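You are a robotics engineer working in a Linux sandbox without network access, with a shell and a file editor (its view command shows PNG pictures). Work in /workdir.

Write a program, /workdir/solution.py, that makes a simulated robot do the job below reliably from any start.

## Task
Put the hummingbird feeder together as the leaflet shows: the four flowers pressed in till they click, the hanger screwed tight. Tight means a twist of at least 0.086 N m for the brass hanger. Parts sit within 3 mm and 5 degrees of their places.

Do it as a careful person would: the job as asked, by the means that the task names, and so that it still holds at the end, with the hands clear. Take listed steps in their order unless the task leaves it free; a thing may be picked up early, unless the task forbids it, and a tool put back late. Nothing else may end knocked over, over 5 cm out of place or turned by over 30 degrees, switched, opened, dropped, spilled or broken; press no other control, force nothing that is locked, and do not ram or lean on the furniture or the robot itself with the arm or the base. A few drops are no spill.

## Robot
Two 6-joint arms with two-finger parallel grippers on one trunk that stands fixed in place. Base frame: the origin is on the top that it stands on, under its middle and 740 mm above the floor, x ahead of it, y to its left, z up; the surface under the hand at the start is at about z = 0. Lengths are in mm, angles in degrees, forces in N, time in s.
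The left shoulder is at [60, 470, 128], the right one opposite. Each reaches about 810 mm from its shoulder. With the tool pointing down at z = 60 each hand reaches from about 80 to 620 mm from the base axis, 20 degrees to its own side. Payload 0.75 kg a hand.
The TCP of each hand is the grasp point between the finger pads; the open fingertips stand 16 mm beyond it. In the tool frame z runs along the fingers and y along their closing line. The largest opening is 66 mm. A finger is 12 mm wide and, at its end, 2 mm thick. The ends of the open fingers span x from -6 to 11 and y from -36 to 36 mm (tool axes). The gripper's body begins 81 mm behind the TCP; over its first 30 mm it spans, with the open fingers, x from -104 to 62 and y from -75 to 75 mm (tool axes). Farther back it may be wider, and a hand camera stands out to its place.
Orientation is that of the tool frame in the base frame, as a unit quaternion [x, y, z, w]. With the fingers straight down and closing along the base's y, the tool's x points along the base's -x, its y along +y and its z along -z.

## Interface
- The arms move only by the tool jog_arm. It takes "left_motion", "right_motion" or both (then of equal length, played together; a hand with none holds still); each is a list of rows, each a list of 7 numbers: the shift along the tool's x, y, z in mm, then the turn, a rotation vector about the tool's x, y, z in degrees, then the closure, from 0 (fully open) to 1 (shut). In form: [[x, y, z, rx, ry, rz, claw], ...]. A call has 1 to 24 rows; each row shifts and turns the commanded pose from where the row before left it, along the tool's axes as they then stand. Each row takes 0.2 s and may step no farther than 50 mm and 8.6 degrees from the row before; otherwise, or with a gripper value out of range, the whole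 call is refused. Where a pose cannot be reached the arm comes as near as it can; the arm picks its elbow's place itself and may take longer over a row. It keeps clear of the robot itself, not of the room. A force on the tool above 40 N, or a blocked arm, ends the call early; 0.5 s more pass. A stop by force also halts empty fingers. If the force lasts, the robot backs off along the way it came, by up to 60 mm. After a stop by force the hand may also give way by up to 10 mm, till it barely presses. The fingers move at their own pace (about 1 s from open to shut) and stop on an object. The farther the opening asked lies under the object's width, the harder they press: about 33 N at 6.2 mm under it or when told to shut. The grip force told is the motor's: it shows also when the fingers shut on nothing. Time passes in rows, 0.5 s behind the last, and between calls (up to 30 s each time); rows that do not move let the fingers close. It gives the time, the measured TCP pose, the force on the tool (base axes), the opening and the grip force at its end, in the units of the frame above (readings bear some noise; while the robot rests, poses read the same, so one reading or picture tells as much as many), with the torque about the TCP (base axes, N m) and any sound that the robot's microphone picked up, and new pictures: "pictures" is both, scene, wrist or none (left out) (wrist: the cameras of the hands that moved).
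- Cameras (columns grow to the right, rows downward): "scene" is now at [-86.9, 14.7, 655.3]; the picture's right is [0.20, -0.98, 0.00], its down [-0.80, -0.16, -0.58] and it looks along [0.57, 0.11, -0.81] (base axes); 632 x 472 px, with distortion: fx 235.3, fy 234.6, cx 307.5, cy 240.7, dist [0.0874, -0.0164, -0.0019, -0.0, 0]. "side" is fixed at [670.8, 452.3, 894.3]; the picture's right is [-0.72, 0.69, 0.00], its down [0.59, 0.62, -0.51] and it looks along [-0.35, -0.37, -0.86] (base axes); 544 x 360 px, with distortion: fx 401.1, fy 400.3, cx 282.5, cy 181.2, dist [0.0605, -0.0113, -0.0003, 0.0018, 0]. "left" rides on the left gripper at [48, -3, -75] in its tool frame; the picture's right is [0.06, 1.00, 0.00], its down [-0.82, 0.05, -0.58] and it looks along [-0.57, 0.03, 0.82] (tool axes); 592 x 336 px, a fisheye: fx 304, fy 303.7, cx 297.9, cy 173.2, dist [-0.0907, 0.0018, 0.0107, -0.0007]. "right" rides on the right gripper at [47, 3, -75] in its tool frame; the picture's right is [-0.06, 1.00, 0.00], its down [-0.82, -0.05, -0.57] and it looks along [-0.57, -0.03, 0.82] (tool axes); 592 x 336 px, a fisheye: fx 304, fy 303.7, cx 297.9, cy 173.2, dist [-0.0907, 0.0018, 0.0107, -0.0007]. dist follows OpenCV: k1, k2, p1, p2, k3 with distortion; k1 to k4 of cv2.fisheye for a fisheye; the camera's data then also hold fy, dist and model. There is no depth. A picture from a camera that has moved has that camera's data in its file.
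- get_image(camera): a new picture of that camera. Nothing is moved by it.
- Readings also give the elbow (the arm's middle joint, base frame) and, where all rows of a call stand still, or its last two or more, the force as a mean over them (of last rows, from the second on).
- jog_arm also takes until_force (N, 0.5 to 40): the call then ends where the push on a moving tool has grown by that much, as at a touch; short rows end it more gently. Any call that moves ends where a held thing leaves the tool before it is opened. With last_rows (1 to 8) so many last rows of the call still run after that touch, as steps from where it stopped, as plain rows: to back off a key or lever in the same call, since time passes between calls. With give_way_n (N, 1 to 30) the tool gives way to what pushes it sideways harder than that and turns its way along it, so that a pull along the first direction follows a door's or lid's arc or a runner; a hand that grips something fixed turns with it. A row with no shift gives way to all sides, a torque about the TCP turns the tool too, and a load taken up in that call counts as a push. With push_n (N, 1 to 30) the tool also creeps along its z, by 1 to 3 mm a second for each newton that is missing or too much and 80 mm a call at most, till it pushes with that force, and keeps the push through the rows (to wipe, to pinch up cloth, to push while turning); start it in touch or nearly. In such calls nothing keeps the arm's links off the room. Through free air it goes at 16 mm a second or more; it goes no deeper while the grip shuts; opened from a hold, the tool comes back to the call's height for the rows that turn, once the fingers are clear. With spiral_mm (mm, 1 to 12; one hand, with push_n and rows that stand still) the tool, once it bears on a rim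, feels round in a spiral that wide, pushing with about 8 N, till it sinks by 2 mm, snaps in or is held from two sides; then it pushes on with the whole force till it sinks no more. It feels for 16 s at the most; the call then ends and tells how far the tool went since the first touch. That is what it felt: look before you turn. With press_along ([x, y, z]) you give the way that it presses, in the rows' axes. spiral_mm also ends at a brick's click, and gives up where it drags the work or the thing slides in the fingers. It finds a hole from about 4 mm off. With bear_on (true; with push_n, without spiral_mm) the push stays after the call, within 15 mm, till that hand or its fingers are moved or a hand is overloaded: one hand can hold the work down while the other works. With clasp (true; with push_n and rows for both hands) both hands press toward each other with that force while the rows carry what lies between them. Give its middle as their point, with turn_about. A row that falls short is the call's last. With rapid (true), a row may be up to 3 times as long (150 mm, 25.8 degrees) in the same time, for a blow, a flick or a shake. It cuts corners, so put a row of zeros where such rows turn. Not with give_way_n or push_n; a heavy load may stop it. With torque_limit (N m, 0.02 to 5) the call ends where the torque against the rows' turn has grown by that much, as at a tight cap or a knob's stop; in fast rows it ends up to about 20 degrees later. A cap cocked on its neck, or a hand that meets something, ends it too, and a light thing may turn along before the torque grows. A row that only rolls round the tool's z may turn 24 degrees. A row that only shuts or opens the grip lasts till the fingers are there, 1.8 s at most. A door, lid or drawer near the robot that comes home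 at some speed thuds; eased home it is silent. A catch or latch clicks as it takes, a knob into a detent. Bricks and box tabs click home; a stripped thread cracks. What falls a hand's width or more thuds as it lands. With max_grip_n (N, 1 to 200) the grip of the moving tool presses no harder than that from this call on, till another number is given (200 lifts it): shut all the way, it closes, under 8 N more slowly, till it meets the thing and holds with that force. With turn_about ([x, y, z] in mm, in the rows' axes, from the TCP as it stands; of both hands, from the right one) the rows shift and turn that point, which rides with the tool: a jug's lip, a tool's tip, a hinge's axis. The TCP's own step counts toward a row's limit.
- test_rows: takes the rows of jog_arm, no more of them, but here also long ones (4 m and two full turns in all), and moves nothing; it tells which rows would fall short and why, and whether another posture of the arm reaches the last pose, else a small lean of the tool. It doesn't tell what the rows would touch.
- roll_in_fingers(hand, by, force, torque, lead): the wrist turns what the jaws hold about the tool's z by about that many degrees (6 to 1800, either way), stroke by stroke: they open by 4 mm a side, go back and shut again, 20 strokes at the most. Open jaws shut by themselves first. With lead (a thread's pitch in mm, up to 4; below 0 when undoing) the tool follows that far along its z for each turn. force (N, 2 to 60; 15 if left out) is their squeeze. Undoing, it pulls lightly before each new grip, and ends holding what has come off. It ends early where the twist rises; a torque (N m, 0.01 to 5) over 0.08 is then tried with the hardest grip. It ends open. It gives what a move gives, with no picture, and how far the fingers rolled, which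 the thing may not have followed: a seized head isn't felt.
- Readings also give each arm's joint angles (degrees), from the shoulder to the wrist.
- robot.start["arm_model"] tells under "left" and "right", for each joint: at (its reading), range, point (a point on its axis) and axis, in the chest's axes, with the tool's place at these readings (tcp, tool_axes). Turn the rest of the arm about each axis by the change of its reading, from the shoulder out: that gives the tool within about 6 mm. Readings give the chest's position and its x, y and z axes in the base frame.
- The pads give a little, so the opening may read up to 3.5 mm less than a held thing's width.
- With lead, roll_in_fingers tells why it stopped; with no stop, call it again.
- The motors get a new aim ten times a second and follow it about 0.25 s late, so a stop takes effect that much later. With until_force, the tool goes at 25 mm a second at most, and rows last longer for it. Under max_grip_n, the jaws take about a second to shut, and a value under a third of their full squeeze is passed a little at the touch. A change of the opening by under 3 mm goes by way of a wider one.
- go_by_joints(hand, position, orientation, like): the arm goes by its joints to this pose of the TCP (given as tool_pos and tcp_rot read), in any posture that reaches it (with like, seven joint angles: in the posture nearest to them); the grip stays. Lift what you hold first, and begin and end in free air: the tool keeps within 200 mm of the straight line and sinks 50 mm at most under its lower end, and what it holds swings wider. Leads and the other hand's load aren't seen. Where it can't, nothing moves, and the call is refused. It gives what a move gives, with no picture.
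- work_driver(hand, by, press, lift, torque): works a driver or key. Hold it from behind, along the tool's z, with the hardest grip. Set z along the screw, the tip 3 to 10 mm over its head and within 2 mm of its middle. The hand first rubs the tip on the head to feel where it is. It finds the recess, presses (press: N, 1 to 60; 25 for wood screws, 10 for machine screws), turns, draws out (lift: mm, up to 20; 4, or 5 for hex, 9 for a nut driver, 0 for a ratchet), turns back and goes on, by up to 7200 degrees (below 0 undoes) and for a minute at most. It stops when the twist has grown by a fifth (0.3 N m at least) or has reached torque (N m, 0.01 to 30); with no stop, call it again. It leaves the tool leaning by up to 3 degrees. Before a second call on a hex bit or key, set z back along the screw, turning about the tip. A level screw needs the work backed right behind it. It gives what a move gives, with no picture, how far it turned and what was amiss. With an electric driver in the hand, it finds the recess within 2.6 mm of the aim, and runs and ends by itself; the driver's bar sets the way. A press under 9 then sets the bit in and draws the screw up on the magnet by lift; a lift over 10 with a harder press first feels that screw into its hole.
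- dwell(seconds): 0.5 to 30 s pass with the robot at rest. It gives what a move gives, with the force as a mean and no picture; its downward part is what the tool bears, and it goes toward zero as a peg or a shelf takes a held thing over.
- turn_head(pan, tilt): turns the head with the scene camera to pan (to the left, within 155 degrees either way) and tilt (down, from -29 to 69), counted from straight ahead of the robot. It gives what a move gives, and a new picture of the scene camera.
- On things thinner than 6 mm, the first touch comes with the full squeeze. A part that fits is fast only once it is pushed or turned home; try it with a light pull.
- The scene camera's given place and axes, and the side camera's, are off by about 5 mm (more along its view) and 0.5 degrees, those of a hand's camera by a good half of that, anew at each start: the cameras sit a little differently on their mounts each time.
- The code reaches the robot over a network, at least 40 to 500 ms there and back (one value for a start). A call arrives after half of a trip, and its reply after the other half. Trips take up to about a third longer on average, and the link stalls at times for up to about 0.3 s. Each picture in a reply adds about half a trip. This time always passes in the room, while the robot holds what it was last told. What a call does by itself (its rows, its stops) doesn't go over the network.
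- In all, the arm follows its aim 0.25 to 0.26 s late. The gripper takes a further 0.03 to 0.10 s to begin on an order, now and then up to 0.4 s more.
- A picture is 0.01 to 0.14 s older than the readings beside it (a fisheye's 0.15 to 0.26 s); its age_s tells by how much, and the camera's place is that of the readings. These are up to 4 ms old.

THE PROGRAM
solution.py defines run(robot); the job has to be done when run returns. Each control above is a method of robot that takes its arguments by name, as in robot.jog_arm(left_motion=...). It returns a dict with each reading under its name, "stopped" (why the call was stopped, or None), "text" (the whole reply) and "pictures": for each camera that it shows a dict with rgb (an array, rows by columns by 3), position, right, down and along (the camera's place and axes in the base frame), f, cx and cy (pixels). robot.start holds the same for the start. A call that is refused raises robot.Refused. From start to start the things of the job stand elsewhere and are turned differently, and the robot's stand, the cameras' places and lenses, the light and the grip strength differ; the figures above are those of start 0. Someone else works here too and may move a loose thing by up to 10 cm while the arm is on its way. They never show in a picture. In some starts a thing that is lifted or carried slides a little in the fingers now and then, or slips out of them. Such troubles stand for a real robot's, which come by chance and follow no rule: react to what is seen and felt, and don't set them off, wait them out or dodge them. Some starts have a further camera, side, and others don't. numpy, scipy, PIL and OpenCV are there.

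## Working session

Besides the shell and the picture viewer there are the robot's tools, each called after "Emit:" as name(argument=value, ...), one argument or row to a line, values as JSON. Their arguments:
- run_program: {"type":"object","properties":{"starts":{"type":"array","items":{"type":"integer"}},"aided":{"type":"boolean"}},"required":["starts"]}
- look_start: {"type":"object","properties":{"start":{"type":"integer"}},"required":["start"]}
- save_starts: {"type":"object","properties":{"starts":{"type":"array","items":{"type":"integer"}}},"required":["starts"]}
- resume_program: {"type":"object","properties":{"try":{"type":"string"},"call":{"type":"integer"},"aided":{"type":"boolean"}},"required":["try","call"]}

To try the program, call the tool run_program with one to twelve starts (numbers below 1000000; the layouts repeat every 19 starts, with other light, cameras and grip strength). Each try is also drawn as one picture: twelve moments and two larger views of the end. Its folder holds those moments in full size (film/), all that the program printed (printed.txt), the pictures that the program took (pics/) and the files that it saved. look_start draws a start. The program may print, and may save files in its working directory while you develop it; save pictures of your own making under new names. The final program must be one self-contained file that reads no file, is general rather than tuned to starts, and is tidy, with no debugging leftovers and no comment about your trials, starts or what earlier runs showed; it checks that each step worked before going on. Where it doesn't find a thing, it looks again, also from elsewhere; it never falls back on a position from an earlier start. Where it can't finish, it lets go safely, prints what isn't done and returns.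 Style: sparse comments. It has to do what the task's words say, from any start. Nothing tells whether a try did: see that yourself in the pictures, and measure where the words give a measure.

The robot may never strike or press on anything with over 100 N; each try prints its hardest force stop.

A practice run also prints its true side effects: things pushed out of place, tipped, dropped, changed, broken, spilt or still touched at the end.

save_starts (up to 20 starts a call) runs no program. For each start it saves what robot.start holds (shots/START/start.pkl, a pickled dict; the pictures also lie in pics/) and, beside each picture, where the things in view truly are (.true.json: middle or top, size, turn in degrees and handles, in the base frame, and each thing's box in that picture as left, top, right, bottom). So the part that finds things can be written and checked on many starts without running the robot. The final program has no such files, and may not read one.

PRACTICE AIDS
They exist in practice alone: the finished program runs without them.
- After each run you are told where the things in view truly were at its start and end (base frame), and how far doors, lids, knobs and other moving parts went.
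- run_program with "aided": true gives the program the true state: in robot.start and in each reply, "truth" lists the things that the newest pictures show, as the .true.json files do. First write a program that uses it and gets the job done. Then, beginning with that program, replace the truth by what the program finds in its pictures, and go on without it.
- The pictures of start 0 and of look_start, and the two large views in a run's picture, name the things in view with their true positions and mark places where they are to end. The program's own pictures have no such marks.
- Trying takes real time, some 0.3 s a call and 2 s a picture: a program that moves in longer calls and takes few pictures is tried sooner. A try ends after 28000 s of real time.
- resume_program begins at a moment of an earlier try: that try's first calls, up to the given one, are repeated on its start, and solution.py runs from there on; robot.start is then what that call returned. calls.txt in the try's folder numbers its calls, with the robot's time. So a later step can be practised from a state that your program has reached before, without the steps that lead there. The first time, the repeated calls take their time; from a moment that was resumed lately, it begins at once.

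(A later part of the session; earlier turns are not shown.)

```bash
cd /workdir && cat src/a_geom.py src/b_vision.py
```

```text
"""Assembles the hummingbird feeder: cover, four flowers, ant guard cup, brass hanger."""
import copy
from dataclasses import dataclass, replace

import cv2
import numpy as np
from scipy import ndimage
from scipy.spatial import cKDTree
from scipy.spatial.transform import Rotation

EX, EY, UP = np.eye(3)
LEVEL = EX + EY
SKEW = np.cross(np.eye(3), np.eye(3)[:, None]).reshape(3, 9)


class Setback(Exception):
    """A step did not go as planned; the job looks round again and replans."""


# ---------------------------------------------------------------- geometry

def norm(v):
    return np.sqrt(np.square(v).sum(axis=-1))


def unit(v):
    return np.asarray(v, float) / (norm(v)[..., None] + 1e-30)


def apply(R, v):
    return (R @ np.asarray(v, float)[..., None])[..., 0]


def transpose(R):
    return np.swapaxes(R, -1, -2)


def turn(axis, degrees):
    K = (unit(axis) @ SKEW).reshape(np.shape(axis)[:-1] + (3, 3))
    a = np.radians(degrees)[..., None, None]
    return np.eye(3) + np.sin(a) * K + (1 - np.cos(a)) * (K @ K)


def exp(rotvec):
    return turn(rotvec, np.degrees(norm(rotvec)))


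def log(R):
    return Rotation.from_matrix(np.array(R)).as_rotvec()


def arccos(cosine):
    return np.degrees(np.arccos(np.clip(cosine, -1, 1)))


def angle(a, b):
    return arccos((unit(a) * unit(b)).sum(axis=-1))


def swing(a, b):
    """The smallest rotation that takes direction a to direction b."""
    return turn(np.cross(a, unit(b) + [1e-9, 2e-9, 0]), angle(a, b))


def heading(v):
    return np.degrees(np.arctan2(v[..., 1], v[..., 0]))


def wrap(degrees, period=360):
    return (degrees + period / 2) % period - period / 2


def excess(value, limit=0):
    return np.maximum(value - limit, 0)


def combinations(*values):
    return [grid.ravel() for grid in np.meshgrid(*values, indexing='ij')]


class Pose:
    """A rigid pose, or a batch of them."""

    def __init__(self, p=(0, 0, 0), R=np.eye(3)):
        self.p, self.R = np.asarray(p, float), np.asarray(R, float)
        if self.p.shape[:-1] != self.R.shape[:-2]:
            batch = np.broadcast_shapes(self.p.shape[:-1], self.R.shape[:-2])
            self.p, self.R = np.broadcast_to(self.p, batch + (3,)), np.broadcast_to(self.R, batch + (3, 3))

    def __len__(self):
        return len(self.p)

    def __getitem__(self, index):
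        return Pose(self.p[index], self.R[index])

    def __mul__(self, other):
        return Pose(apply(self.R, other.p) + self.p, self.R @ other.R)

    def __call__(self, points):
        points = np.asarray(points, float)
        return points @ transpose(self.R) + (self.p[..., None, :] if points.ndim > 1 else self.p)

    def inv(self):
        return Pose(-apply(transpose(self.R), self.p), transpose(self.R))

    def shifted(self, by):
        return Pose(self.p + by, self.R)

    def backed(self, by):
        return self.shifted(-by * self.axis)

    def error_to(self, other):
        return np.concatenate([other.p - self.p, log(other.R @ transpose(self.R))], axis=-1)

    def moved(self, step):
        return Pose(self.p + step[..., :3], exp(step[..., 3:]) @ self.R)

    @property
    def axis(self):
        return self.R[..., 2]

    @property
    def yaw(self):
        return heading(self.R[..., 0])

    @property
    def tilt(self):
        return angle(self.axis, UP)


def upright(p, yaw):
    return Pose(p, turn(UP, yaw))


def circle(r, z=0.0, n=48):
    a = np.arange(n) * 2 * np.pi / n
    return np.c_[r * np.cos(a), r * np.sin(a), np.full(n, z)]


def lathe(*profile, n=48):
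    return np.vstack([circle(r, z, n) for r, z in profile])


def rod(a, b, n):
    return np.linspace(np.array(a, float), np.array(b, float), n)


def lattice(xs, ys, zs):
    return np.stack(combinations(xs, ys, zs), axis=-1).astype(float)


# ---------------------------------------------------------------- pictures

# Linear colour measures; the least of them falls off where a part of that colour ends.
CHANNELS = {'red': [(1, -1, 0)], 'green': [(-0.5, 1, -0.5)], 'yellow': [(-0.3, 1, -0.85), (0.45, 0, -0.45)],
            'brass': [(-0.35, 1, -0.45), (0.5, 0, -0.5)], 'wood': [(1, 0, -1)], 'dark': [(-0.2, -0.3, -0.5)]}
FIXED = 0.02


def disc(size):
    return cv2.getStructuringElement(cv2.MORPH_ELLIPSE, (size, size))


def large_patches(mask, area):
    _, labels, stats, _ = cv2.connectedComponentsWithStats(np.uint8(mask))
    large = stats[:, cv2.CC_STAT_AREA] > area
    large[0] = False
    return np.uint8(large[labels])


class View:
    """A picture with its camera's pose, and a mask of the pixels that tell nothing."""

    def __init__(self, picture):
        self.rgb = picture['rgb'].astype(np.float32)
        self.f = np.array([picture['f'], picture.get('fy', picture['f'])])
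        self.centre = np.array([picture['cx'], picture['cy']])
        self.dist = np.r_[picture.get('dist', []), np.zeros(5)][:5]
        self.fisheye = picture.get('model') == 'fisheye'
        axes = np.array([picture['right'], picture['down'], picture['along']]).T
        self.pose = Pose(picture['position'], exp(log(axes)))
        self.light = float(np.percentile(self.rgb.max(axis=2), 80))
        top, low = self.rgb.max(axis=2), self.rgb.min(axis=2)
        dark = np.uint8((top < 0.42 * self.light) & (top - low < 0.06 * self.light + 0.12 * top))
        self.robot = large_patches(cv2.morphologyEx(dark, cv2.MORPH_OPEN, disc(3)), 1500) * np.uint8(255)
        self.hidden = np.zeros_like(self.robot)
        self.cache = {}

    def project(self, points):
        return self.pixels(self.pose.inv()(points))

    def pixels(self, rays):
        x, y, z = np.moveaxis(rays, -1, 0)
        k = self.dist
        if self.fisheye:
            r = np.hypot(x, y) + 1e-12
            t = np.minimum(np.arctan2(r, z), 1.6)
            s = t * np.polyval([k[3], k[2], k[1], k[0], 1], t * t) / r
            return np.stack([x * s, y * s], -1) * self.f + self.centre
        z = np.maximum(z, 1e-3)
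        x, y = x / z, y / z
        r2 = np.minimum(x * x + y * y, 3)
        s = np.polyval([k[4], k[1], k[0], 1], r2)
        return np.stack([x * s + 2 * k[2] * x * y + k[3] * (r2 + 2 * x * x),
                         y * s + 2 * k[3] * x * y + k[2] * (r2 + 2 * y * y)], -1) * self.f + self.centre

    def channel(self, colour):
        if colour not in self.cache:
            self.cache[colour] = np.min([self.rgb @ np.float32(mix) for mix in CHANNELS[colour]], axis=0) / self.light
        return self.cache[colour]

    def mask(self, colour):
        """255 where the picture has that colour; brass counts as yellow."""
        if (colour, 'mask') not in self.cache:
            r, g, b = np.moveaxis(np.log(cv2.GaussianBlur(self.rgb, (0, 0), 0.6) + 0.05 * self.light), -1, 0)
            if colour == 'red':
                thin = cv2.morphologyEx(r - g, cv2.MORPH_TOPHAT, disc(7))
                found = (r - g > 0.25 + 2 * np.maximum(g - b, (b - g) / 2)) | (thin > 0.13) & (r > g) & (g - b < 0.04)
            elif colour == 'green':
                found = (g - r > 0.15) & (g - b > 0.1)
            elif colour == 'yellow':
                found = (g - b > 0.2) & (g - b > 1.6 * (r - g) + 0.15) & (r - g > -0.12)
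            else:
                found = (r - b > 0.2) & (r - g > 0.05) & (g - b > 0.05)
            self.cache[colour, 'mask'] = np.uint8(found) * np.uint8(255)
        return self.cache[colour, 'mask']

    def distances(self, colour):
        """Each pixel's distance from the nearest border of that colour."""
        if (colour, 'distance') not in self.cache:
            border = cv2.morphologyEx(self.mask(colour), cv2.MORPH_GRADIENT, np.ones((2, 2)))
            self.cache[colour, 'distance'] = cv2.distanceTransform(~border, cv2.DIST_L2, 3)
        return self.cache[colour, 'distance']

    @staticmethod
    def sample(image, uv, outside=0):
        uv = np.float32(uv).reshape(len(uv), -1, 2)
        values = cv2.remap(image, uv, None, cv2.INTER_LINEAR, borderMode=cv2.BORDER_CONSTANT, borderValue=outside)
        return values[:, 0] if uv.shape[1] == 1 else values

    def shows(self, uv):
        return self.sample(self.hidden, uv, outside=255) == 0

    def silhouette(self, shape, pose, margin=0):
        mask = np.zeros_like(self.hidden)
        for hull in shape.solids:
            corners = cv2.convexHull(np.int32(np.clip(self.project(pose(hull)), -3000, 3000) * 8))
            cv2.fillConvexPoly(mask, corners, 255, shift=3)
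        for line, radius in shape.tubes:
            line = pose(line)
            width = 2 * radius * self.f[0] / norm(line - self.pose.p).mean()
            corners = np.int32(np.clip(self.project(line), -3000, 3000) * 8)
            cv2.polylines(mask, [corners], False, 255, int(np.clip(width, 1, 99)), shift=3)
        return cv2.dilate(mask, disc(2 * margin + 1))

    def overlap(self, shape, pose):
        """How well the model's silhouette and the patch of its colour cover each other, from 0 to 1."""
        model = self.silhouette(shape, pose) & ~self.hidden & ~self.robot
        patch = self.mask(shape.colour) & self.silhouette(shape, pose, 8) & ~self.hidden
        return np.count_nonzero(model & patch) / (np.count_nonzero(model | patch) + 1)

    def without(self, things, margin=2):
        """The same view with these (shape, pose) pairs masked out."""
        view = copy.copy(self)
        for shape, pose in things:
            view.hidden = view.hidden | self.silhouette(shape, pose, margin)
        return view

    def without_robot(self):
        view = copy.copy(self)
        view.hidden = self.hidden | cv2.dilate(self.robot, disc(5))
        return view


class Shape:
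    """A part's model: convex pieces and tubes give its outline, rims are round edges within it.

    A drum (radius, height) hides the tubes behind it; an inset is a piece of another colour.
    Of a polished part only the top keeps its colour when seen from above."""

    def __init__(self, colour, hulls=(), tubes=(), rims=(), drum=None, inset=None, top=None):
        self.colour, self.hulls, self.tubes, self.rims = colour, list(hulls), list(tubes), list(rims)
        self.drum, self.inset, self.top = drum, inset, top
        self.solids = self.hulls + (inset.hulls if inset else [])
        if drum:
            self.solids.append(lathe((drum[0], 0), drum))
        self.points = np.vstack(self.solids + [line for line, _ in self.tubes])
        self.middle = (self.points.min(axis=0) + self.points.max(axis=0)) / 2
        self.radius = norm(self.points[:, :2]).max()

    def behind_drum(self, points, eye):
        radius, height = self.drum or (0, 0)
        sight = eye - points
        top = np.clip((height - points[:, 2]) / np.maximum(sight[:, 2], 1e-6), 0, 1)
        nearest = np.clip(-(points * sight)[:, :2].sum(axis=1) / norm(sight[:, :2]) ** 2, 0, top)
        return norm((points + nearest[:, None] * sight)[:, :2]) < radius

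    def shows_top_only(self, eye):
        return self.top and angle(eye - self.top[0][0] * UP, UP) < 28

    def edges(self, eye, step):
        """Edge points seen from the eye, about step radians apart, and their outward normals."""
        look = swing(UP, self.middle - eye)
        found, fences = [], []
        for hull in self.top if self.shows_top_only(eye) else self.hulls:
            local = (hull - eye) @ look
            corners = hull[cv2.convexHull(np.float32(1e3 * local[:, :2] / local[:, 2:]), returnPoints=False)[:, 0]]
            after = np.roll(corners, -1, axis=0)
            normals = np.cross(unit(after - eye), unit(corners - eye))
            ends = np.cumsum(norm(normals))
            at = np.arange(step / 2, ends[-1], step)
            k = np.searchsorted(ends, at)
            back = ((ends[k] - at) / norm(normals)[k])[:, None]
            fences.append(unit(normals))
            found.append((after[k] + back * (corners[k] - after[k]), fences[-1][k]))
        for line, radius in self.tubes:
            sights = unit(line - eye)
            side = unit(np.cross(np.gradient(line, axis=0), sights))
            walked = np.cumsum(norm(np.gradient(sights, axis=0))) // step
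            spaced = (np.diff(walked, prepend=-1) > 0) & ~self.behind_drum(line, eye)
            found += [((line + radius * s)[spaced], s[spaced]) for s in (side, -side)]
        points, normals = (np.vstack(x) for x in zip(*found))
        beside = unit(unit(points - eye) + np.reshape([0.15, 1], (2, 1, 1)) * step * normals)
        free = np.ones(len(points), bool)
        for fence in fences:
            free &= (beside @ fence.T).max(axis=2).min(axis=0) > 0
        for line, radius in self.tubes:
            free &= (beside @ unit(line - eye).T < np.cos(radius / norm(line - eye))).all(axis=(0, 2))
        found = [(points[free], normals[free])]
        for x, y, z, radius, outward in self.rims:
            if eye[2] - z > 0.3 * norm(eye - [x, y, z]):
                radial = circle(1, n=max(10, int(2 * np.pi * radius / norm(eye - [x, y, z]) / step)))
                ring = [x, y, z] + radius * radial
                found.append((ring, outward * unit(np.cross(np.cross(UP, radial), eye - ring))))
        return tuple(np.vstack(x) for x in zip(*found))


def match_edges(view, shape, pose, reach):
    """Visible model edge points, their normals, and how many pixels off the picture has them (nan if nowhere)."""
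    camera = pose.inv() * view.pose
    f = view.f[0]
    points, normals = shape.edges(camera.p, 3 / f)
    offsets = np.arange(-reach - 2.5, reach + 2.6, 0.5)
    if not len(points):
        return points, normals, np.zeros(0)
    uv = view.pixels((unit(points - camera.p)[:, None] + normals[:, None] * offsets[:, None] / f) @ camera.R)
    blind = ~view.shows(uv)
    seen = ~blind[:, len(offsets) // 2 - 3:len(offsets) // 2 + 4].any(axis=1)
    profile = view.sample(view.channel(shape.colour), uv)
    drop = np.zeros_like(profile)
    drop[:, 2:-2] = profile[:, :-4] - profile[:, 4:]
    usable = ~ndimage.maximum_filter1d(blind, 7, axis=1) & (abs(offsets) <= reach)
    if shape.colour != 'dark':
        seen &= view.sample(view.robot, uv[:, len(offsets) // 2 - 3]) < 128
        coloured = view.sample(view.mask(shape.colour), uv) > 60
        usable &= np.roll(ndimage.maximum_filter1d(coloured, 7, axis=1), 2, axis=1)
    usable &= drop >= ndimage.maximum_filter1d(drop, 3, axis=1)
    best = np.argmax(drop * usable / (1 + (offsets / reach) ** 2), axis=1)
    rows = np.arange(len(best))
    near = np.clip(best[:, None] + np.arange(-3, 4), 0, len(offsets) - 1)
    weight = np.maximum(drop[rows[:, None], near] - 0.5 * drop[rows, best][:, None], 0) + 1e-9
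    off = (weight * offsets[near]).sum(axis=1) / weight.sum(axis=1)
    off[~usable[rows, best] | (drop[rows, best] < 0.03)] = np.nan
    return points[seen], normals[seen], off[seen]


class Fit:
    """A fitted pose, with the number and the share of the model's edge points that the pictures bear out."""

    def __init__(self, shape, pose, share=0.0, count=0, info=None):
        self.shape, self.pose, self.share, self.count, self.info = shape, pose, share, count, info

    def good(self, share=0.55, count=20):
        return self.share >= share and self.count >= count

    def merit(self):
        return self.share * self.count

    def spread(self, view):
        """Its covariance about the part's middle; edges seen a little off tell most on distance and tilt."""
        sight = self.pose(self.shape.middle) - view.pose.p
        pixel = norm(sight) / view.f[0]
        doubt = (0.2 + 8 * (1 - self.share) ** 2 + bool(self.shape.top)) * pixel / self.shape.radius
        floor = np.diag(np.square([0.2 * pixel] * 3 + [2 * doubt] * 3))
        floor[:3, :3] += np.outer(sight, sight) * doubt ** 2
        return np.linalg.inv(self.info + np.diag([1e-4] * 3 + [1] * 3)) + floor


def fit(view, shape, guess, reach=10, slack=15, tilt=6, spin=30, yaw=0):
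    """Moves the model from the guess onto the view's edges.

    Reach is in pixels and slack in mm; tilt, spin (about its axis) and yaw (about the vertical) are in degrees."""
    slack = np.ones(3) * slack
    top_only = bool(guess.tilt < 45 and shape.shows_top_only(guess.inv()(view.pose.p)))
    if top_only:
        slack[2] = tilt = FIXED
    freedoms = np.radians(np.vstack([tilt * np.eye(3), spin * guess.axis, yaw * UP]))
    prior = np.zeros((6, 6))
    prior[:3, :3] = np.diag(1 / np.square(slack))
    prior[3:, 3:] = np.linalg.inv(freedoms.T @ freedoms)
    centre, back = Pose(shape.middle), Pose(-shape.middle)
    pose = start = guess * centre
    for span in [r for r in (24, 24, 16, 10, 10, 6, 4) if r <= reach] + [3, 2, 2]:
        rows = []
        for piece in filter(None, (shape, shape.inset)):
            points, normals, off = match_edges(view, piece, pose * back, span)
            arms, normals = (points - shape.middle) @ pose.R.T, normals @ pose.R.T
            scale = view.f[0] / norm(arms + pose.p - view.pose.p)
            rows.append(np.c_[np.c_[normals, np.cross(arms, normals)] * scale[:, None], off])
        rows = np.vstack(rows)
        matched = rows[np.isfinite(rows[:, 6])]
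        if len(matched) < 8:
            return Fit(shape, guess)
        J, off = matched[:, :6], matched[:, 6]
        move, noise = np.zeros(6), max(0.5, span / 4)
        for scale in (2, 1, 0.7, 0.5):
            weight = 1 / (1 + ((off - J @ move) / (scale * span / 2.5)) ** 2) ** 2 / noise ** 2
            info = J.T @ (J * weight[:, None])
            move = np.linalg.solve(info + prior, J.T @ (weight * off) + prior @ pose.error_to(start))
        pose = pose.moved(move)
    count = int((abs(off - J @ move) < 1).sum())
    return Fit(shape, pose * back, count / len(rows), count, info + top_only * prior)


def search(view, shape, guesses, radius, keep=3, **options):
    """The best fit from the likeliest of these guesses, each tried at level shifts up to that radius."""
    ranked = []
    for guess in guesses:
        eye = guess.inv()(view.pose.p)
        scale = norm(eye - shape.middle) / view.f[0]
        points = guess(shape.edges(eye, 3 / view.f[0])[0])
        points = points[::len(points) // 70 + 1]
        pitch = max(2.5 * scale, radius / 14)
        ticks = np.arange(-int(radius / pitch), int(radius / pitch) + 1) * pitch
        shifts = lattice(ticks, ticks, 0)
        shifts = shifts[norm(shifts) <= radius]
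        uv = view.project(points + shifts[:, None])
        cost = np.minimum(view.sample(view.distances(shape.colour), uv) / (2 * pitch / scale), 1)
        cost = np.where(view.shows(uv), cost, 0.6).mean(axis=1) + 0.05 * norm(shifts) / (radius + 1)
        ranked.append((cost.min(), guess.shifted(shifts[np.argmin(cost)]), pitch / scale))
    ranked.sort(key=lambda entry: entry[0])
    fits = [fit(view, shape, guess, reach=max(6, 2.5 * pitch), **options) for _, guess, pitch in ranked[:keep]]
    return max(fits, key=Fit.merit)
```

```bash
cd /workdir && cat src/c_parts.py src/d_arm.py
```

```text
# ---------------------------------------------------------------- parts

@dataclass(eq=False)
class Grip:
    """A way to pinch a part, with the closing line square to the part's axis."""
    height: float       # of the pinched point on the part
    pinch: tuple        # where that point lies in the tool frame
    width: float
    opening: float
    leans: tuple        # least and greatest angle between the tool and the part's axis
    cost: float = 0
    yaw: float = None   # of the hand against the part, where the part is not round there
    slack: float = 14   # in that yaw
    aside: float = 0    # how far the point lies off the axis

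    def __post_init__(self):
        self.point = np.array([self.aside, 0, self.height])


@dataclass(eq=False)
class Kind:
    name: str
    shape: Shape
    outline: list       # (radius, height) of discs that wrap it
    footprint: tuple    # radii between which it shows its colour from above
    marks: tuple        # heights at which it shows most of that colour
    period: float       # it looks the same when turned by this
    grips: list
    tilts: tuple = (0,)     # at which it can rest; it is only ever laid down at the first two
    count: int = 1
    mouth: float = 0    # its height above the table where it first meets the feeder
    seat: float = 0     # and where it ends
    max_lean: float = 40

    def __post_init__(self):
        self.radius = max(radius for radius, _ in self.outline)
        self.holds = [(grip, lean) for grip in self.grips for lean in range(grip.leans[0], grip.leans[1] + 1, 5)]

    def resting(self, point, tilt, yaw, spin=90):
        """Its pose with its middle over that point of a surface."""
        R = turn(UP, yaw) @ turn(EY, tilt) @ turn(UP, spin)
        return Pose(point - R @ self.shape.middle * LEVEL - min((self.shape.points @ R[2]).min(), 0) * UP, R)


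@dataclass(eq=False)
class Thing:
    kind: Kind
    pose: Pose
    place: int = None   # its number in the calibration

    def __post_init__(self):
        self.shape = self.kind.shape


PLATE_TOP, BOARD_TOP = 12.5, 16.0
BOARD_HALF = np.array([105.0, 65.0])
PORTS = circle(47.9, 0, 4)
PERCH = circle(91.9, 13, 300)
SPOKE = rod([76, 0, 13], [88, 0, 13], 8)
PETAL = np.vstack([Pose([7.54, 0, 23.3], turn(EY, -5.3))(lathe((1, -0.67), (1, 0.67), n=32) * [7.22, 7.35, 1]),
                   circle(10.2, 18.2, 20)[[-2, -1, 0, 1, 2]], [[0, 0, 18.2], [0, 0, 22.25]]])
BOARD = Shape('wood', [lattice([-1, 1], [-1, 1], [0, 1]) * [*BOARD_HALF, BOARD_TOP]])

BASIN = Kind('basin',
             Shape('red', drum=(75, 32), inset=Shape('yellow', [lathe((2.55, 49), (2.55, 77.8), n=16)]),
                   tubes=[(PERCH, 2.4)] + [(SPOKE @ turn(UP, 60 * k), 3.03) for k in range(6)]),
             outline=[(70, 0), (95, 15), (75, 31), (5, 78)], footprint=(86, 98), marks=(12,), period=60,
             grips=[Grip(63, (3, 0, 8), 5.5, 30, (-15, 30))])
COVER = Kind('cover',
             Shape('red', [lathe((73.4, 0), (74.8, 10.6), (72.4, PLATE_TOP), n=120), lathe((16.7, 11), (16.7, 28.7))],
                   rims=[(0, 0, 28.7, 3.65, -1)] + [(x, y, PLATE_TOP, 5.5, -1) for x, y, _ in PORTS]),
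             outline=[(75, 0), (75, PLATE_TOP), (17, 28)], footprint=(0, 70), marks=(12,), period=90,
             grips=[Grip(22, (3, 0, 9), 33, 56, (-15, 15))], mouth=68, seat=19.6)
FLOWER = Kind('flower',
              Shape('yellow', [lathe((2.6, 0), (4.44, 2.36), (4.73, 9.1), n=24), lathe((10.1, 9.1), (10.05, 19), n=32)]
                    + [PETAL @ turn(UP, 72 * k) for k in range(5)], rims=[(0, 0, 20.4, 2.7, -1)]),
              outline=[(5, 0), (10, 9), (15, 19), (15, 24)], footprint=(0, 11), marks=(16,), period=72,
              grips=[Grip(21.5, (3, 0, 10), 27, 46, (-90, 90)), Grip(21.5, (3.5, 0, 12.5), 27, 46, (-10, 10), cost=8),
                     Grip(12.5, (3.5, 0, 12.5), 20, 36, (105, 255))],
              tilts=(0, 74, 51, 180), count=4, mouth=32, seat=23)
CUP = Kind('ant guard cup',
           Shape('green', [lathe((20, 0), (23.8, 22))],
                 rims=[(0, 0, 22, 20.5, -1), (0, 0, 22, 7.5, 1), (0, 0, 22, 3.45, -1)]),
           outline=[(21, 0), (24, 22)], footprint=(0, 20), marks=(14,), period=20,
           grips=[Grip(15, (3, 0, 9), 45, 66, (-180, 175))], tilts=(0, 80, 180), mouth=77.5, seat=48.3)
RING = Grip(66, (0, 0, -4), 4.7, 36, (-30, 30), yaw=0)
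HANGER = Kind('hanger',
              Shape('yellow', [lathe((9.1, 0), (9.1, 20.9), (2.14, 25.2), n=32)],
                    [(circle(14.9, 0, 120)[:, [0, 2, 1]] + 66.1 * UP, 2.43),
                     (rod([0, 0, 25.2], [0, 0, 51.2], 32), 2.14)],
                    top=[lathe((9.4, 20.9), (2.14, 25.2), n=32)]),
              outline=[(9, 0), (9, 25), (5, 42), (17, 66), (12, 83)], footprint=(0, 8), marks=(12, 66), period=180,
              grips=[RING, Grip(35, (3.5, 0, 12), 4.3, 30, (-135, -45), yaw=90),
                     Grip(34, (3.5, 0, 12), 4.3, 30, (55, 135), yaw=90)],
              tilts=(0, 96), mouth=77.5, seat=70.3, max_lean=0)
# The hanger where it has fallen onto the feeder: it is taken by whatever sticks out, only to be put on the table.
STRAY = replace(HANGER, max_lean=180, grips=[Grip(66, (3.5, 0, 10), 4.7, 36, (-45, 45), yaw=0, slack=45)] + [
    grip for leans in ((-115, -65), (65, 115)) for grip in (
        Grip(66, (3.5, 0, 12.5), 4.7, 20, leans, cost=4, aside=15),
        Grip(66, (3.5, 0, 12.5), 4.7, 20, leans, cost=4, aside=-15),
        Grip(35, (3.5, 0, 12), 4.3, 24, leans), Grip(11, (3.5, 0, 11), 18, 32, leans, cost=4))])
HANGER_CORE = np.vstack([HANGER.shape.tubes[0][0][::8], rod(27 * UP, 49 * UP, 6), lathe((5.5, 4), (5.5, 17), n=6)])
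AROUND_FEEDER = Shape('red', [lathe((125, 0), (125, 35), (25, 160))])
FINGERTIPS = Grip(23, (3.7, 0, 16), 0, 10, (0, 0))
STEPS = (COVER, FLOWER, CUP, HANGER)
COVER_ON_BASIN = Shape('red', COVER.shape.hulls, [(PERCH - COVER.seat * UP, 2.4)], COVER.shape.rims, (75, PLATE_TOP),
                       Shape('yellow', [BASIN.shape.inset.points - COVER.seat * UP]))


def turned_right(view, kind, found):
    """The fit of the basin or the cover, turned onto its spokes or ports if they show clearly somewhere else."""
    if kind is BASIN:
        spokes = np.vstack([circle(r, 14, 6) for r in (79, 82, 85, 87)])
        red, other = np.vstack([spokes, spokes]), np.vstack([spokes @ turn(UP, 5), spokes @ turn(UP, -5)])
    elif kind is COVER:
        red, other = ((PORTS[:, None] + circle(r, PLATE_TOP, 12)).reshape(-1, 3) for r in (7.5, 3.5))
    else:
        return found
    spins = np.arange(-kind.period / 2, kind.period / 2, 1.5)
    red, other = (view.project((found.pose * Pose(R=turn(UP, spins)))(points)) for points in (red, other))
    step = np.clip(view.sample(view.channel('red'), red) - view.sample(view.channel('red'), other), -0.1, 0.1)
    clarity = (step * view.shows(red) * view.shows(other)).sum(axis=1)
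    if clarity.max() < 0.5 + 1.3 * clarity[abs(spins) < 2].max():
        return found
    return fit(view, found.shape, found.pose * upright([0, 0, 0], spins[np.argmax(clarity)]), reach=6, spin=3)


def locate(view, thing, radius, shift=0, **options):
    """The thing's fit near where it was; if that is poor, the best one within that radius."""
    guess = thing.pose.shifted(shift)
    found = fit(view, thing.shape, guess, **options)
    if found.good(0.8):
        return found
    spins = range(0, 180, 15) if thing.kind is HANGER and guess.tilt < 20 else [0]
    guesses = [guess * upright([0, 0, 0], spin) for spin in spins]
    return max(found, search(view, thing.shape, guesses, radius, **options), key=Fit.merit)


def guesses_toward(view, kind, point, tilt, support, any_spin):
    """Poses of that tilt in which the part, at about that height, would show its colour toward the point."""
    eye, spins = view.pose.p, np.arange(0, kind.period, 22.5)
    if tilt % 180:
        turns = zip(*combinations(np.arange(0, 360, 22.5), spins[::2] if kind is FLOWER or any_spin else 90))
    else:
        turns = ((0, spin) for spin in spins)
    return [pose.shifted(eye + (point - eye) * (mark[2] - eye[2]) / (point[2] - eye[2]) - mark)
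            for pose in (kind.resting(support * UP, tilt, yaw, spin) for yaw, spin in turns)
            for mark in pose(np.outer(kind.marks, UP))]


def recognise(view, kinds, point, room, fallen):
    """The (kind, fit) that best explains the colour seen toward that point, if any does.

    What has fallen may lean on other things in any way."""
    best, best_score = None, 0.25
    for kind in kinds:
        big = kind.radius > 50
        trials = [(tilt, support, False) for tilt in kind.tilts for support in room.supports(point, 45)]
        if fallen and kind is not BASIN and room.touches(Pose(point), balls(-10 * UP, kind.radius + 40)):
            trials += [(tilt, 15, True) for tilt in range(0, 50 if big else 181, 20)]
        for tilt, support, leaning in trials:
            guesses = guesses_toward(view, kind, point, tilt, support, leaning)
            found = search(view, kind.shape, guesses, 30 if big else 12, keep=10 if tilt % 180 else 3, yaw=12,
                           tilt=12 if leaning else 8 if big else 2, slack=(15, 15, 15 if big or leaning else 2))
            score = found.share * (1 if kind is BASIN else view.overlap(kind.shape, found.pose)) - 0.1 * leaning
            if leaning:
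                lowest = found.pose(kind.shape.points)[:, 2].min()
                rests = room.touches(found.pose, balls(kind.shape.points, 12)) and lowest > -8
            else:
                rests = support in room.supports(found.pose(kind.shape.middle), 3)
            if found.good(0.6, 30) and score > best_score and rests:
                best, best_score = (kind, turned_right(view, kind, found)), score
    return best


def triangulate(evidence, spots, core, random):
    """The pose near one of the spots that lays the core's points best on the (view, image) pairs, and its score."""
    def support(points, blur):
        values = [view.sample(cv2.GaussianBlur(image, (0, 0), blur), view.project(points)) for view, image in evidence]
        return np.reshape(values, (len(evidence), len(points), -1)).mean(axis=(0, 2))

    middle, n = core.mean(axis=0), 30000
    spots = spots[np.argsort(-support(spots, 2))[:150]]
    R = Rotation.from_quat(random.normal(size=(n, 4))).as_matrix()
    poses = Pose(random.choice(spots, n) - apply(R, random.choice(core - middle, n)), R)
    for keep, spread in zip(np.geomspace(1500, 20, 40).astype(int), np.geomspace(6, 0.4, 40)):
        scores = support(poses(core - middle), 1 + spread / 3).reshape(-1, 10)
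        leaders = (np.argmax(scores, axis=1) + 10 * np.arange(len(scores)))[np.argsort(-scores.max(axis=1))[:keep]]
        steps = random.normal(size=(keep, 10, 6)) * np.outer(np.linspace(0, spread, 10), [1] * 3 + [0.05] * 3)
        poses = poses[np.repeat(leaders, 10)].moved(steps.reshape(-1, 6))
    return poses[0] * Pose(-middle), scores.max()


# ---------------------------------------------------------------- arms

# By joint, in degrees: how far friction lets it trail its aim, how far it sags at full stretch, how far it may misread.
BAND = np.array([0.25, 0.14, 0.19, 0.05, 0.05, 0.23])
SAG = np.array([0.0, 1.55, 0.7, 0.3, 0.27, 0.0])
BIAS_SPREAD = np.array([1.2, 0.8, 0.8, 3.0, 2.0, 2.5])
STIFFNESS = np.array([43, 265, 227, 10.4, 37, 10.4]) * 1e3 * np.radians(1) ** 2
OPENING = 66.0
SIGHT = unit([-0.42, 0, 0.89])

# One finger in the tool frame, with y counted from its pad: the corners of its tip, then those of its root.
FINGER = np.array([[-1.2, 0, 16], [8.7, 0, 16], [8.7, 1.83, 16], [-1.2, 1.83, 16],
                   [-28.85, 7.7, -60], [17, 7.7, -40], [19.75, 26.65, -40], [-28.85, 26.65, -60]])
KNUCKLE = lathe((10.6, 4), (10.6, 29), n=24)[:, [0, 2, 1]] + [14, 0, -46]


def hand_turn(yaw, lean=0.0):
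    """Fingers down with the camera facing the way of yaw; lean swings the tips that way too."""
    return turn(UP, yaw) @ turn(EY, 180 - lean)


def both_fingers(points, width):
    return [(points + width / 2 * EY) * [1, side, 1] for side in (1, -1)]


def fingers(width):
    return Shape('dark', both_fingers(FINGER, width) + both_fingers(KNUCKLE, width))


def balls(points, radius):
    points = np.reshape(points, (-1, 3))
    return np.c_[points, np.full(len(points), radius)]


def hand_balls(*widths):
    """Balls (x, y, z, radius) that outline the hand at these openings."""
    edges = FINGER[:4] + np.reshape([0, 0.08, 0.17, 0.3, 0.5, 0.75, 1], (-1, 1, 1)) * (FINGER[4:] - FINGER[:4])
    body = [balls(lattice(np.linspace(-104, 62, 8), np.linspace(-75, 75, 7), -81), 10), balls([48, 0, -75], 27),
            balls(lattice(np.linspace(-104, 62, 4), np.linspace(-75, 75, 4), -125), 14), balls([0, 0, -190], 55)]
    return np.vstack(body + [balls(both_fingers(edges, width), 0) for width in widths]
                     + [balls(both_fingers(KNUCKLE.mean(axis=0), width), 16) for width in widths])


class Chain:
    """Nominal kinematics of one arm, with all joints at zero when it points straight up."""

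    def __init__(self, model, chest):
        points = np.array(model['point']) + chest
        self.shoulder = points[1]
        upper, fore = points[3] - points[1], points[5] - points[3]
        self.bend = angle(upper, UP) * np.sign(upper[:2] @ (upper + fore)[:2]) - model['at'][1]
        self.upper, self.fore, self.hand = norm(upper), norm(fore), norm(np.array(model['tcp']) + chest - points[5])
        self.low, self.high = np.delete(model['range'], 2, axis=0).T
        self.low[2] = self.bend + 3

    def frames(self, q):
        q = np.moveaxis(q, -1, 0)
        R1 = turn(UP, q[0])
        R3 = R1 @ turn(EY, q[1] + q[2])
        R5 = R3 @ turn(UP, q[3]) @ turn(EY, q[4])
        elbow = self.shoulder + self.upper * (R1 @ turn(EY, q[1] + self.bend))[..., 2]
        wrist = elbow + self.fore * R3[..., 2]
        axes = [UP, R1[..., 1], R1[..., 1], R3[..., 2], R5[..., 1], R5[..., 2]]
        points = [self.shoulder, self.shoulder, elbow, wrist, wrist, wrist]
        return Pose(wrist + self.hand * R5[..., 2], R5 @ turn(UP, q[5])), axes, points

    def pose(self, q):
        return self.frames(q)[0]

    def jacobian(self, q, point):
        _, axes, points = self.frames(q)
        return np.radians(np.c_[np.cross(axes, point - np.array(points)), axes].T)

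    def sag(self, q):
        pose, axes, points = self.frames(q)
        links = (points[1], points[2], 0.8, 2), (points[2], points[3], 0.9, 4), (points[3], pose.p, 0.9, 6)
        load = sum(mass * np.cross(axes, (root + end) / 2 - np.array(points))[:, 2] * (np.arange(6) < joints)
                   for root, end, mass, joints in links)
        return SAG * load / [1, 1160, 495, 90, 90, 1]

    def band(self, q):
        return BAND + 0.5 * abs(self.sag(q))

    def joints(self, pose, roll_near=0.0):
        """Joint angles for the pose; out of reach, those that point the stretched arm at it."""
        wrist = pose.p - self.hand * pose.axis - self.shoulder
        a, b, d = self.upper, self.fore, norm(wrist)
        swivel = heading(wrist)
        lift = angle(wrist, UP) - arccos((a * a + d * d - b * b) / (2 * a * d)) - self.bend
        elbow = arccos((d * d - a * a - b * b) / (2 * a * b)) + self.bend
        W = transpose(turn(UP, swivel) @ turn(EY, lift + elbow)) @ pose.R
        roll = roll_near + wrap(180 - heading(W[..., 2, :]) - roll_near)
        return np.stack([swivel, lift, elbow, heading(W[..., 2]), angle(W[..., 2], UP), roll], axis=-1)

    def allows(self, q, margin=0):
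        return ((q > self.low + margin) & (q < self.high - margin)).all(axis=-1)

    def strain(self, pose):
        """A cost that grows toward the arm's limits and is infinite beyond."""
        q = self.joints(pose)
        cost = ((q[..., 3] / 60) ** 2 + (q[..., 5] / 100) ** 2 + (excess(45, q[..., 4]) / 12) ** 2
                + (excess(self.bend + 45, q[..., 2]) / 10) ** 2)
        return np.where(self.allows(q, np.array([20, 4, 21, 55, 7, 15])) & (q[..., 4] > 15), cost, np.inf)

    def within_reach(self, pose):
        wrist = pose.p - self.hand * pose.axis - self.shoulder
        reach = np.sqrt(excess((self.upper + self.fore - 6) ** 2, wrist[..., 2] ** 2))
        return pose.shifted(-unit(wrist * LEVEL) * excess(norm(wrist * LEVEL), reach)[..., None])


class Arm:
    """One arm. q is what its joints read, aim what they were told, and bias how far they truly lie from q."""

    def __init__(self, robot, side, both):
        self.robot, self.side, self.both = robot, side, both
        self.chain = Chain(robot.start['arm_model'][side], np.array(robot.start['chest position']))
        self.home = Pose(self.chain.shoulder + [240, 0, 100], hand_turn(0))
        self.bias, self.trim, self.play = np.zeros((3, 6))
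        self.opening, self.clicks = OPENING, 0
        self.held = self.grip = self.in_hand = None
        self.read(robot.start)
        self.aim, self.in_step = self.q + self.chain.sag(self.q), False
        self.told_mount = self.mount = self.chain.pose(self.q).inv() * View(robot.start['pictures'][side]).pose

    def read(self, reply):
        tool = Pose(reply[self.side + '_tool_pos'], Rotation.from_quat(reply[self.side + '_tcp_rot']).as_matrix())
        self.q = self.chain.joints(tool)
        self.width = reply[self.side + '_grip_width']
        self.twist = -tool.axis @ reply[self.side + '_torque']

    def take(self, reply):
        heard = str(reply.get('heard'))
        self.clicks += heard.count('snap') - heard.count('pop')
        for arm in self.both:
            arm.read(reply)

    @property
    def pose(self):
        return self.chain.pose(self.q + self.bias)

    @property
    def holding(self):
        return self.opening == 0 and self.width > max(0.8, self.grip.width - 12)

    def balls(self):
        """The outline of the hand and what it holds, in the tool frame."""
        load = [balls(self.in_hand(lathe(*self.held.kind.outline, n=16)), 0)] if self.held else []
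        return np.vstack([hand_balls(max(self.width, self.opening))] + load)

    def rows_to(self, aim):
        rolls = np.array_equal(aim[:5], self.aim[:5])
        for n in range(1, 200):
            poses = self.chain.pose(np.linspace(self.aim, aim, n + 1))
            steps = poses[:-1].inv() * poses[1:]
            turns = np.degrees(log(steps.R))
            if norm(steps.p).max() < 42 and norm(turns).max() < (20 if rolls else 8):
                return np.c_[steps.p, turns].round(4).tolist()

    def send(self, aims, wait=2):
        """Runs the command through these joint angles, then lets some rows pass."""
        rows = []
        for aim in aims:
            rows += self.rows_to(aim)
            self.play, self.aim = self.within_band(self.play + aim - self.aim, aim), aim
        rows = [row + [1 - self.opening / OPENING] for row in rows + [[0] * 6] * wait]
        for first in range(0, len(rows), 24):
            reply = self.robot.jog_arm(**{self.side + '_motion': rows[first:first + 24]})
            self.take(reply)
            if reply['stopped'] or 'out of reach' in reply['text']:
                self.aim = self.q + self.chain.sag(self.q) * ('now the measured one' not in reply['text'])
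                self.in_step = False
                raise Setback(f"the {self.side} arm stopped: {reply['stopped'] or 'out of reach'}")

    def within_band(self, play, q):
        return np.clip(play, -self.chain.band(q), self.chain.band(q))

    def resting_aim(self, q):
        return q + self.trim + self.chain.sag(q)

    def follow(self, path, wait=2, learn=True):
        """Leads the joints along the path, ahead of their friction and sag."""
        aims, play, last = [], self.play, self.q
        for q in path - self.bias:
            moved = abs(q - last) > 0.04
            play, last = np.where(moved, self.chain.band(q) * np.sign(q - last), play), np.where(moved, q, last)
            aims.append(self.resting_aim(q) + play)
        self.send(aims, wait)
        if learn:
            self.trim = self.trim + 0.5 * np.clip(path[-1] - self.bias - self.q, -0.8, 0.8)

    def line(self, pose, step=10, wait=2, learn=True):
        error = self.pose.error_to(pose)
        n = int(max(norm(error[:3]) / step, np.degrees(norm(error[3:])) / 5)) + 1
        path = self.chain.joints(self.pose.moved(np.linspace(0, error, n + 1)[1:]), self.q[5])
        if not self.chain.allows(path - self.bias).all() or abs(path[-1, 3] - self.q[3]) > 120:
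            raise Setback(f'the {self.side} arm cannot reach')
        self.follow(path, wait, learn)

    def settle(self, pose, within):
        for leniency in (1, 1, 1.4, 1.8, 2.2, 2.6):
            error = self.pose.error_to(pose)
            if norm(error[:3]) < within * leniency and np.degrees(norm(error[3:])) < 2 * leniency:
                break
            self.line(pose)

    def turn_joints(self, change, rows=1):
        """Turns only these joints, so that the others stay stuck where they are."""
        slack = (self.chain.band(self.aim) * np.sign(change) - self.play) * (change != 0)
        self.send(np.linspace(self.aim + slack, self.aim + slack + change, rows + 1)[1:])

    def nudge(self, point, shift):
        """Shifts a point that rides with the hand sideways by the two light wrist joints, which stick least."""
        goal, local = point + shift, self.pose.inv()(point)
        for _ in range(3):
            point = self.pose(local)
            if norm((goal - point)[:2]) < 0.3:
                break
            J = self.chain.jacobian(self.q + self.bias, point)[:2, 3:5]
            self.turn_joints(np.r_[0, 0, 0, np.linalg.solve(J.T @ J + 0.1 * np.eye(2), J.T @ (goal - point)[:2]), 0])

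    def dip_per_degree(self, point):
        return self.chain.jacobian(self.q + self.bias, point)[:3, 1]

    def dip(self, point, depth):
        self.turn_joints(np.r_[0, -depth / self.dip_per_degree(point)[2], 0, 0, 0, 0], rows=4)

    def pushing_aim(self, q, force):
        """The aim that makes the hand at q press straight down with that force."""
        return self.resting_aim(q) - force * self.chain.jacobian(q, self.chain.pose(q).p)[2] / STIFFNESS

    def press(self, force):
        self.send(np.linspace(self.aim, self.pushing_aim(self.q, force), 4)[1:], wait=1)

    def open(self, width):
        self.opening = width
        self.send([], wait=1)

    def go_home_by_joints(self):
        """Also makes the command known again after a stop."""
        aim = self.chain.joints(self.home)
        self.take(self.robot.go_by_joints(hand=self.side, position=self.home.p.tolist(),
                                          orientation=Rotation.from_matrix(self.home.R).as_quat().tolist(),
                                          like=np.insert(aim, 2, 0).tolist()))
        self.aim, self.trim, self.in_step = aim, np.zeros(6), True
        self.play = self.within_band(aim - self.resting_aim(self.q), aim)

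    def look(self):
        view = View(self.robot.get_image(camera=self.side)['pictures'][self.side])
        view.q, view.pose = self.q, self.pose * self.mount
        return view.without([(fingers(self.width), self.pose)])

    def find_fingers(self):
        """Sets the camera's place on the hand by where it sees the open fingers."""
        view = View(self.robot.get_image(camera=self.side)['pictures'][self.side])
        view.pose = self.told_mount
        view.hidden[:] = 255
        view.hidden[:215, 90:-90] = view.hidden[:300, 200:-200] = 0
        found = fit(view, fingers(self.width), Pose(), reach=24, slack=3, tilt=0.3, spin=0.3)
        if found.good():
            self.mount = found.pose.inv() * self.told_mount


class Calibration:
    """Learns both arms' joint biases from their views of big parts that stand on the table."""

    def __init__(self, arms):
        self.arms, self.places, self.sights = arms, [], []
        for arm in arms:
            arm.bias = np.zeros(6)

    def add(self, thing, sights):
        """Takes (arm, view, fit) triples of one moment; False if they contradict the earlier ones and are left out."""
        seen, kept = sights[0][2].pose, len(self.sights)
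        if thing.place is None or norm((seen.p - thing.pose.p)[:2]) > 25:
            thing.place = len(self.places)
            self.places.append(np.array([*seen.p[:2], seen.yaw]))
        middle = Pose(thing.shape.middle)
        for arm, view, found in sights:
            weight = np.linalg.inv(found.spread(view) + np.diag(np.square([0.5] * 3 + [0.003] * 3)))
            in_hand = arm.mount * view.pose.inv() * found.pose * middle
            self.sights.append((arm, view.q, in_hand, middle, weight, thing.place))
        agreed = self.solve() < 250
        if not agreed:
            del self.sights[kept:]
            self.solve()
        for arm, view, _ in sights:
            view.pose = arm.chain.pose(view.q + arm.bias) * arm.mount
        return agreed

    def pose(self, place):
        return upright([*self.places[place][:2], 0], self.places[place][2])

    def solve(self):
        """Gives the worst view's squared misfit."""
        n = 12 + 3 * len(self.places)
        for _ in range(5):
            H, g, worst = np.diag(np.r_[np.tile(BIAS_SPREAD, 2) ** -2.0, np.full(n - 12, 1e-6)]), np.zeros(n), 0
            g[:12] = -H[:12, :12] @ np.concatenate([arm.bias for arm in self.arms])
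            for arm, q, in_hand, middle, weight, place in self.sights:
                seen = arm.chain.pose(q + arm.bias) * in_hand
                error = seen.error_to(self.pose(place) * middle)
                J = np.zeros((6, n))
                first = 6 * self.arms.index(arm)
                J[:, first:first + 6] = arm.chain.jacobian(q + arm.bias, seen.p)
                J[[0, 1, 5], 12 + 3 * place + np.arange(3)] = -1, -1, -np.radians(1)
                misfit = error @ weight @ error
                weighted = J.T @ weight / np.sqrt(1 + misfit / 20)
                H, g, worst = H + weighted @ J, g + weighted @ error, max(worst, misfit)
            step = np.linalg.solve(H, g)
            for k, arm in enumerate(self.arms):
                arm.bias = arm.bias + step[6 * k:6 * k + 6]
            self.places = [place + move for place, move in zip(self.places, step[12:].reshape(-1, 3))]
        return worst
```

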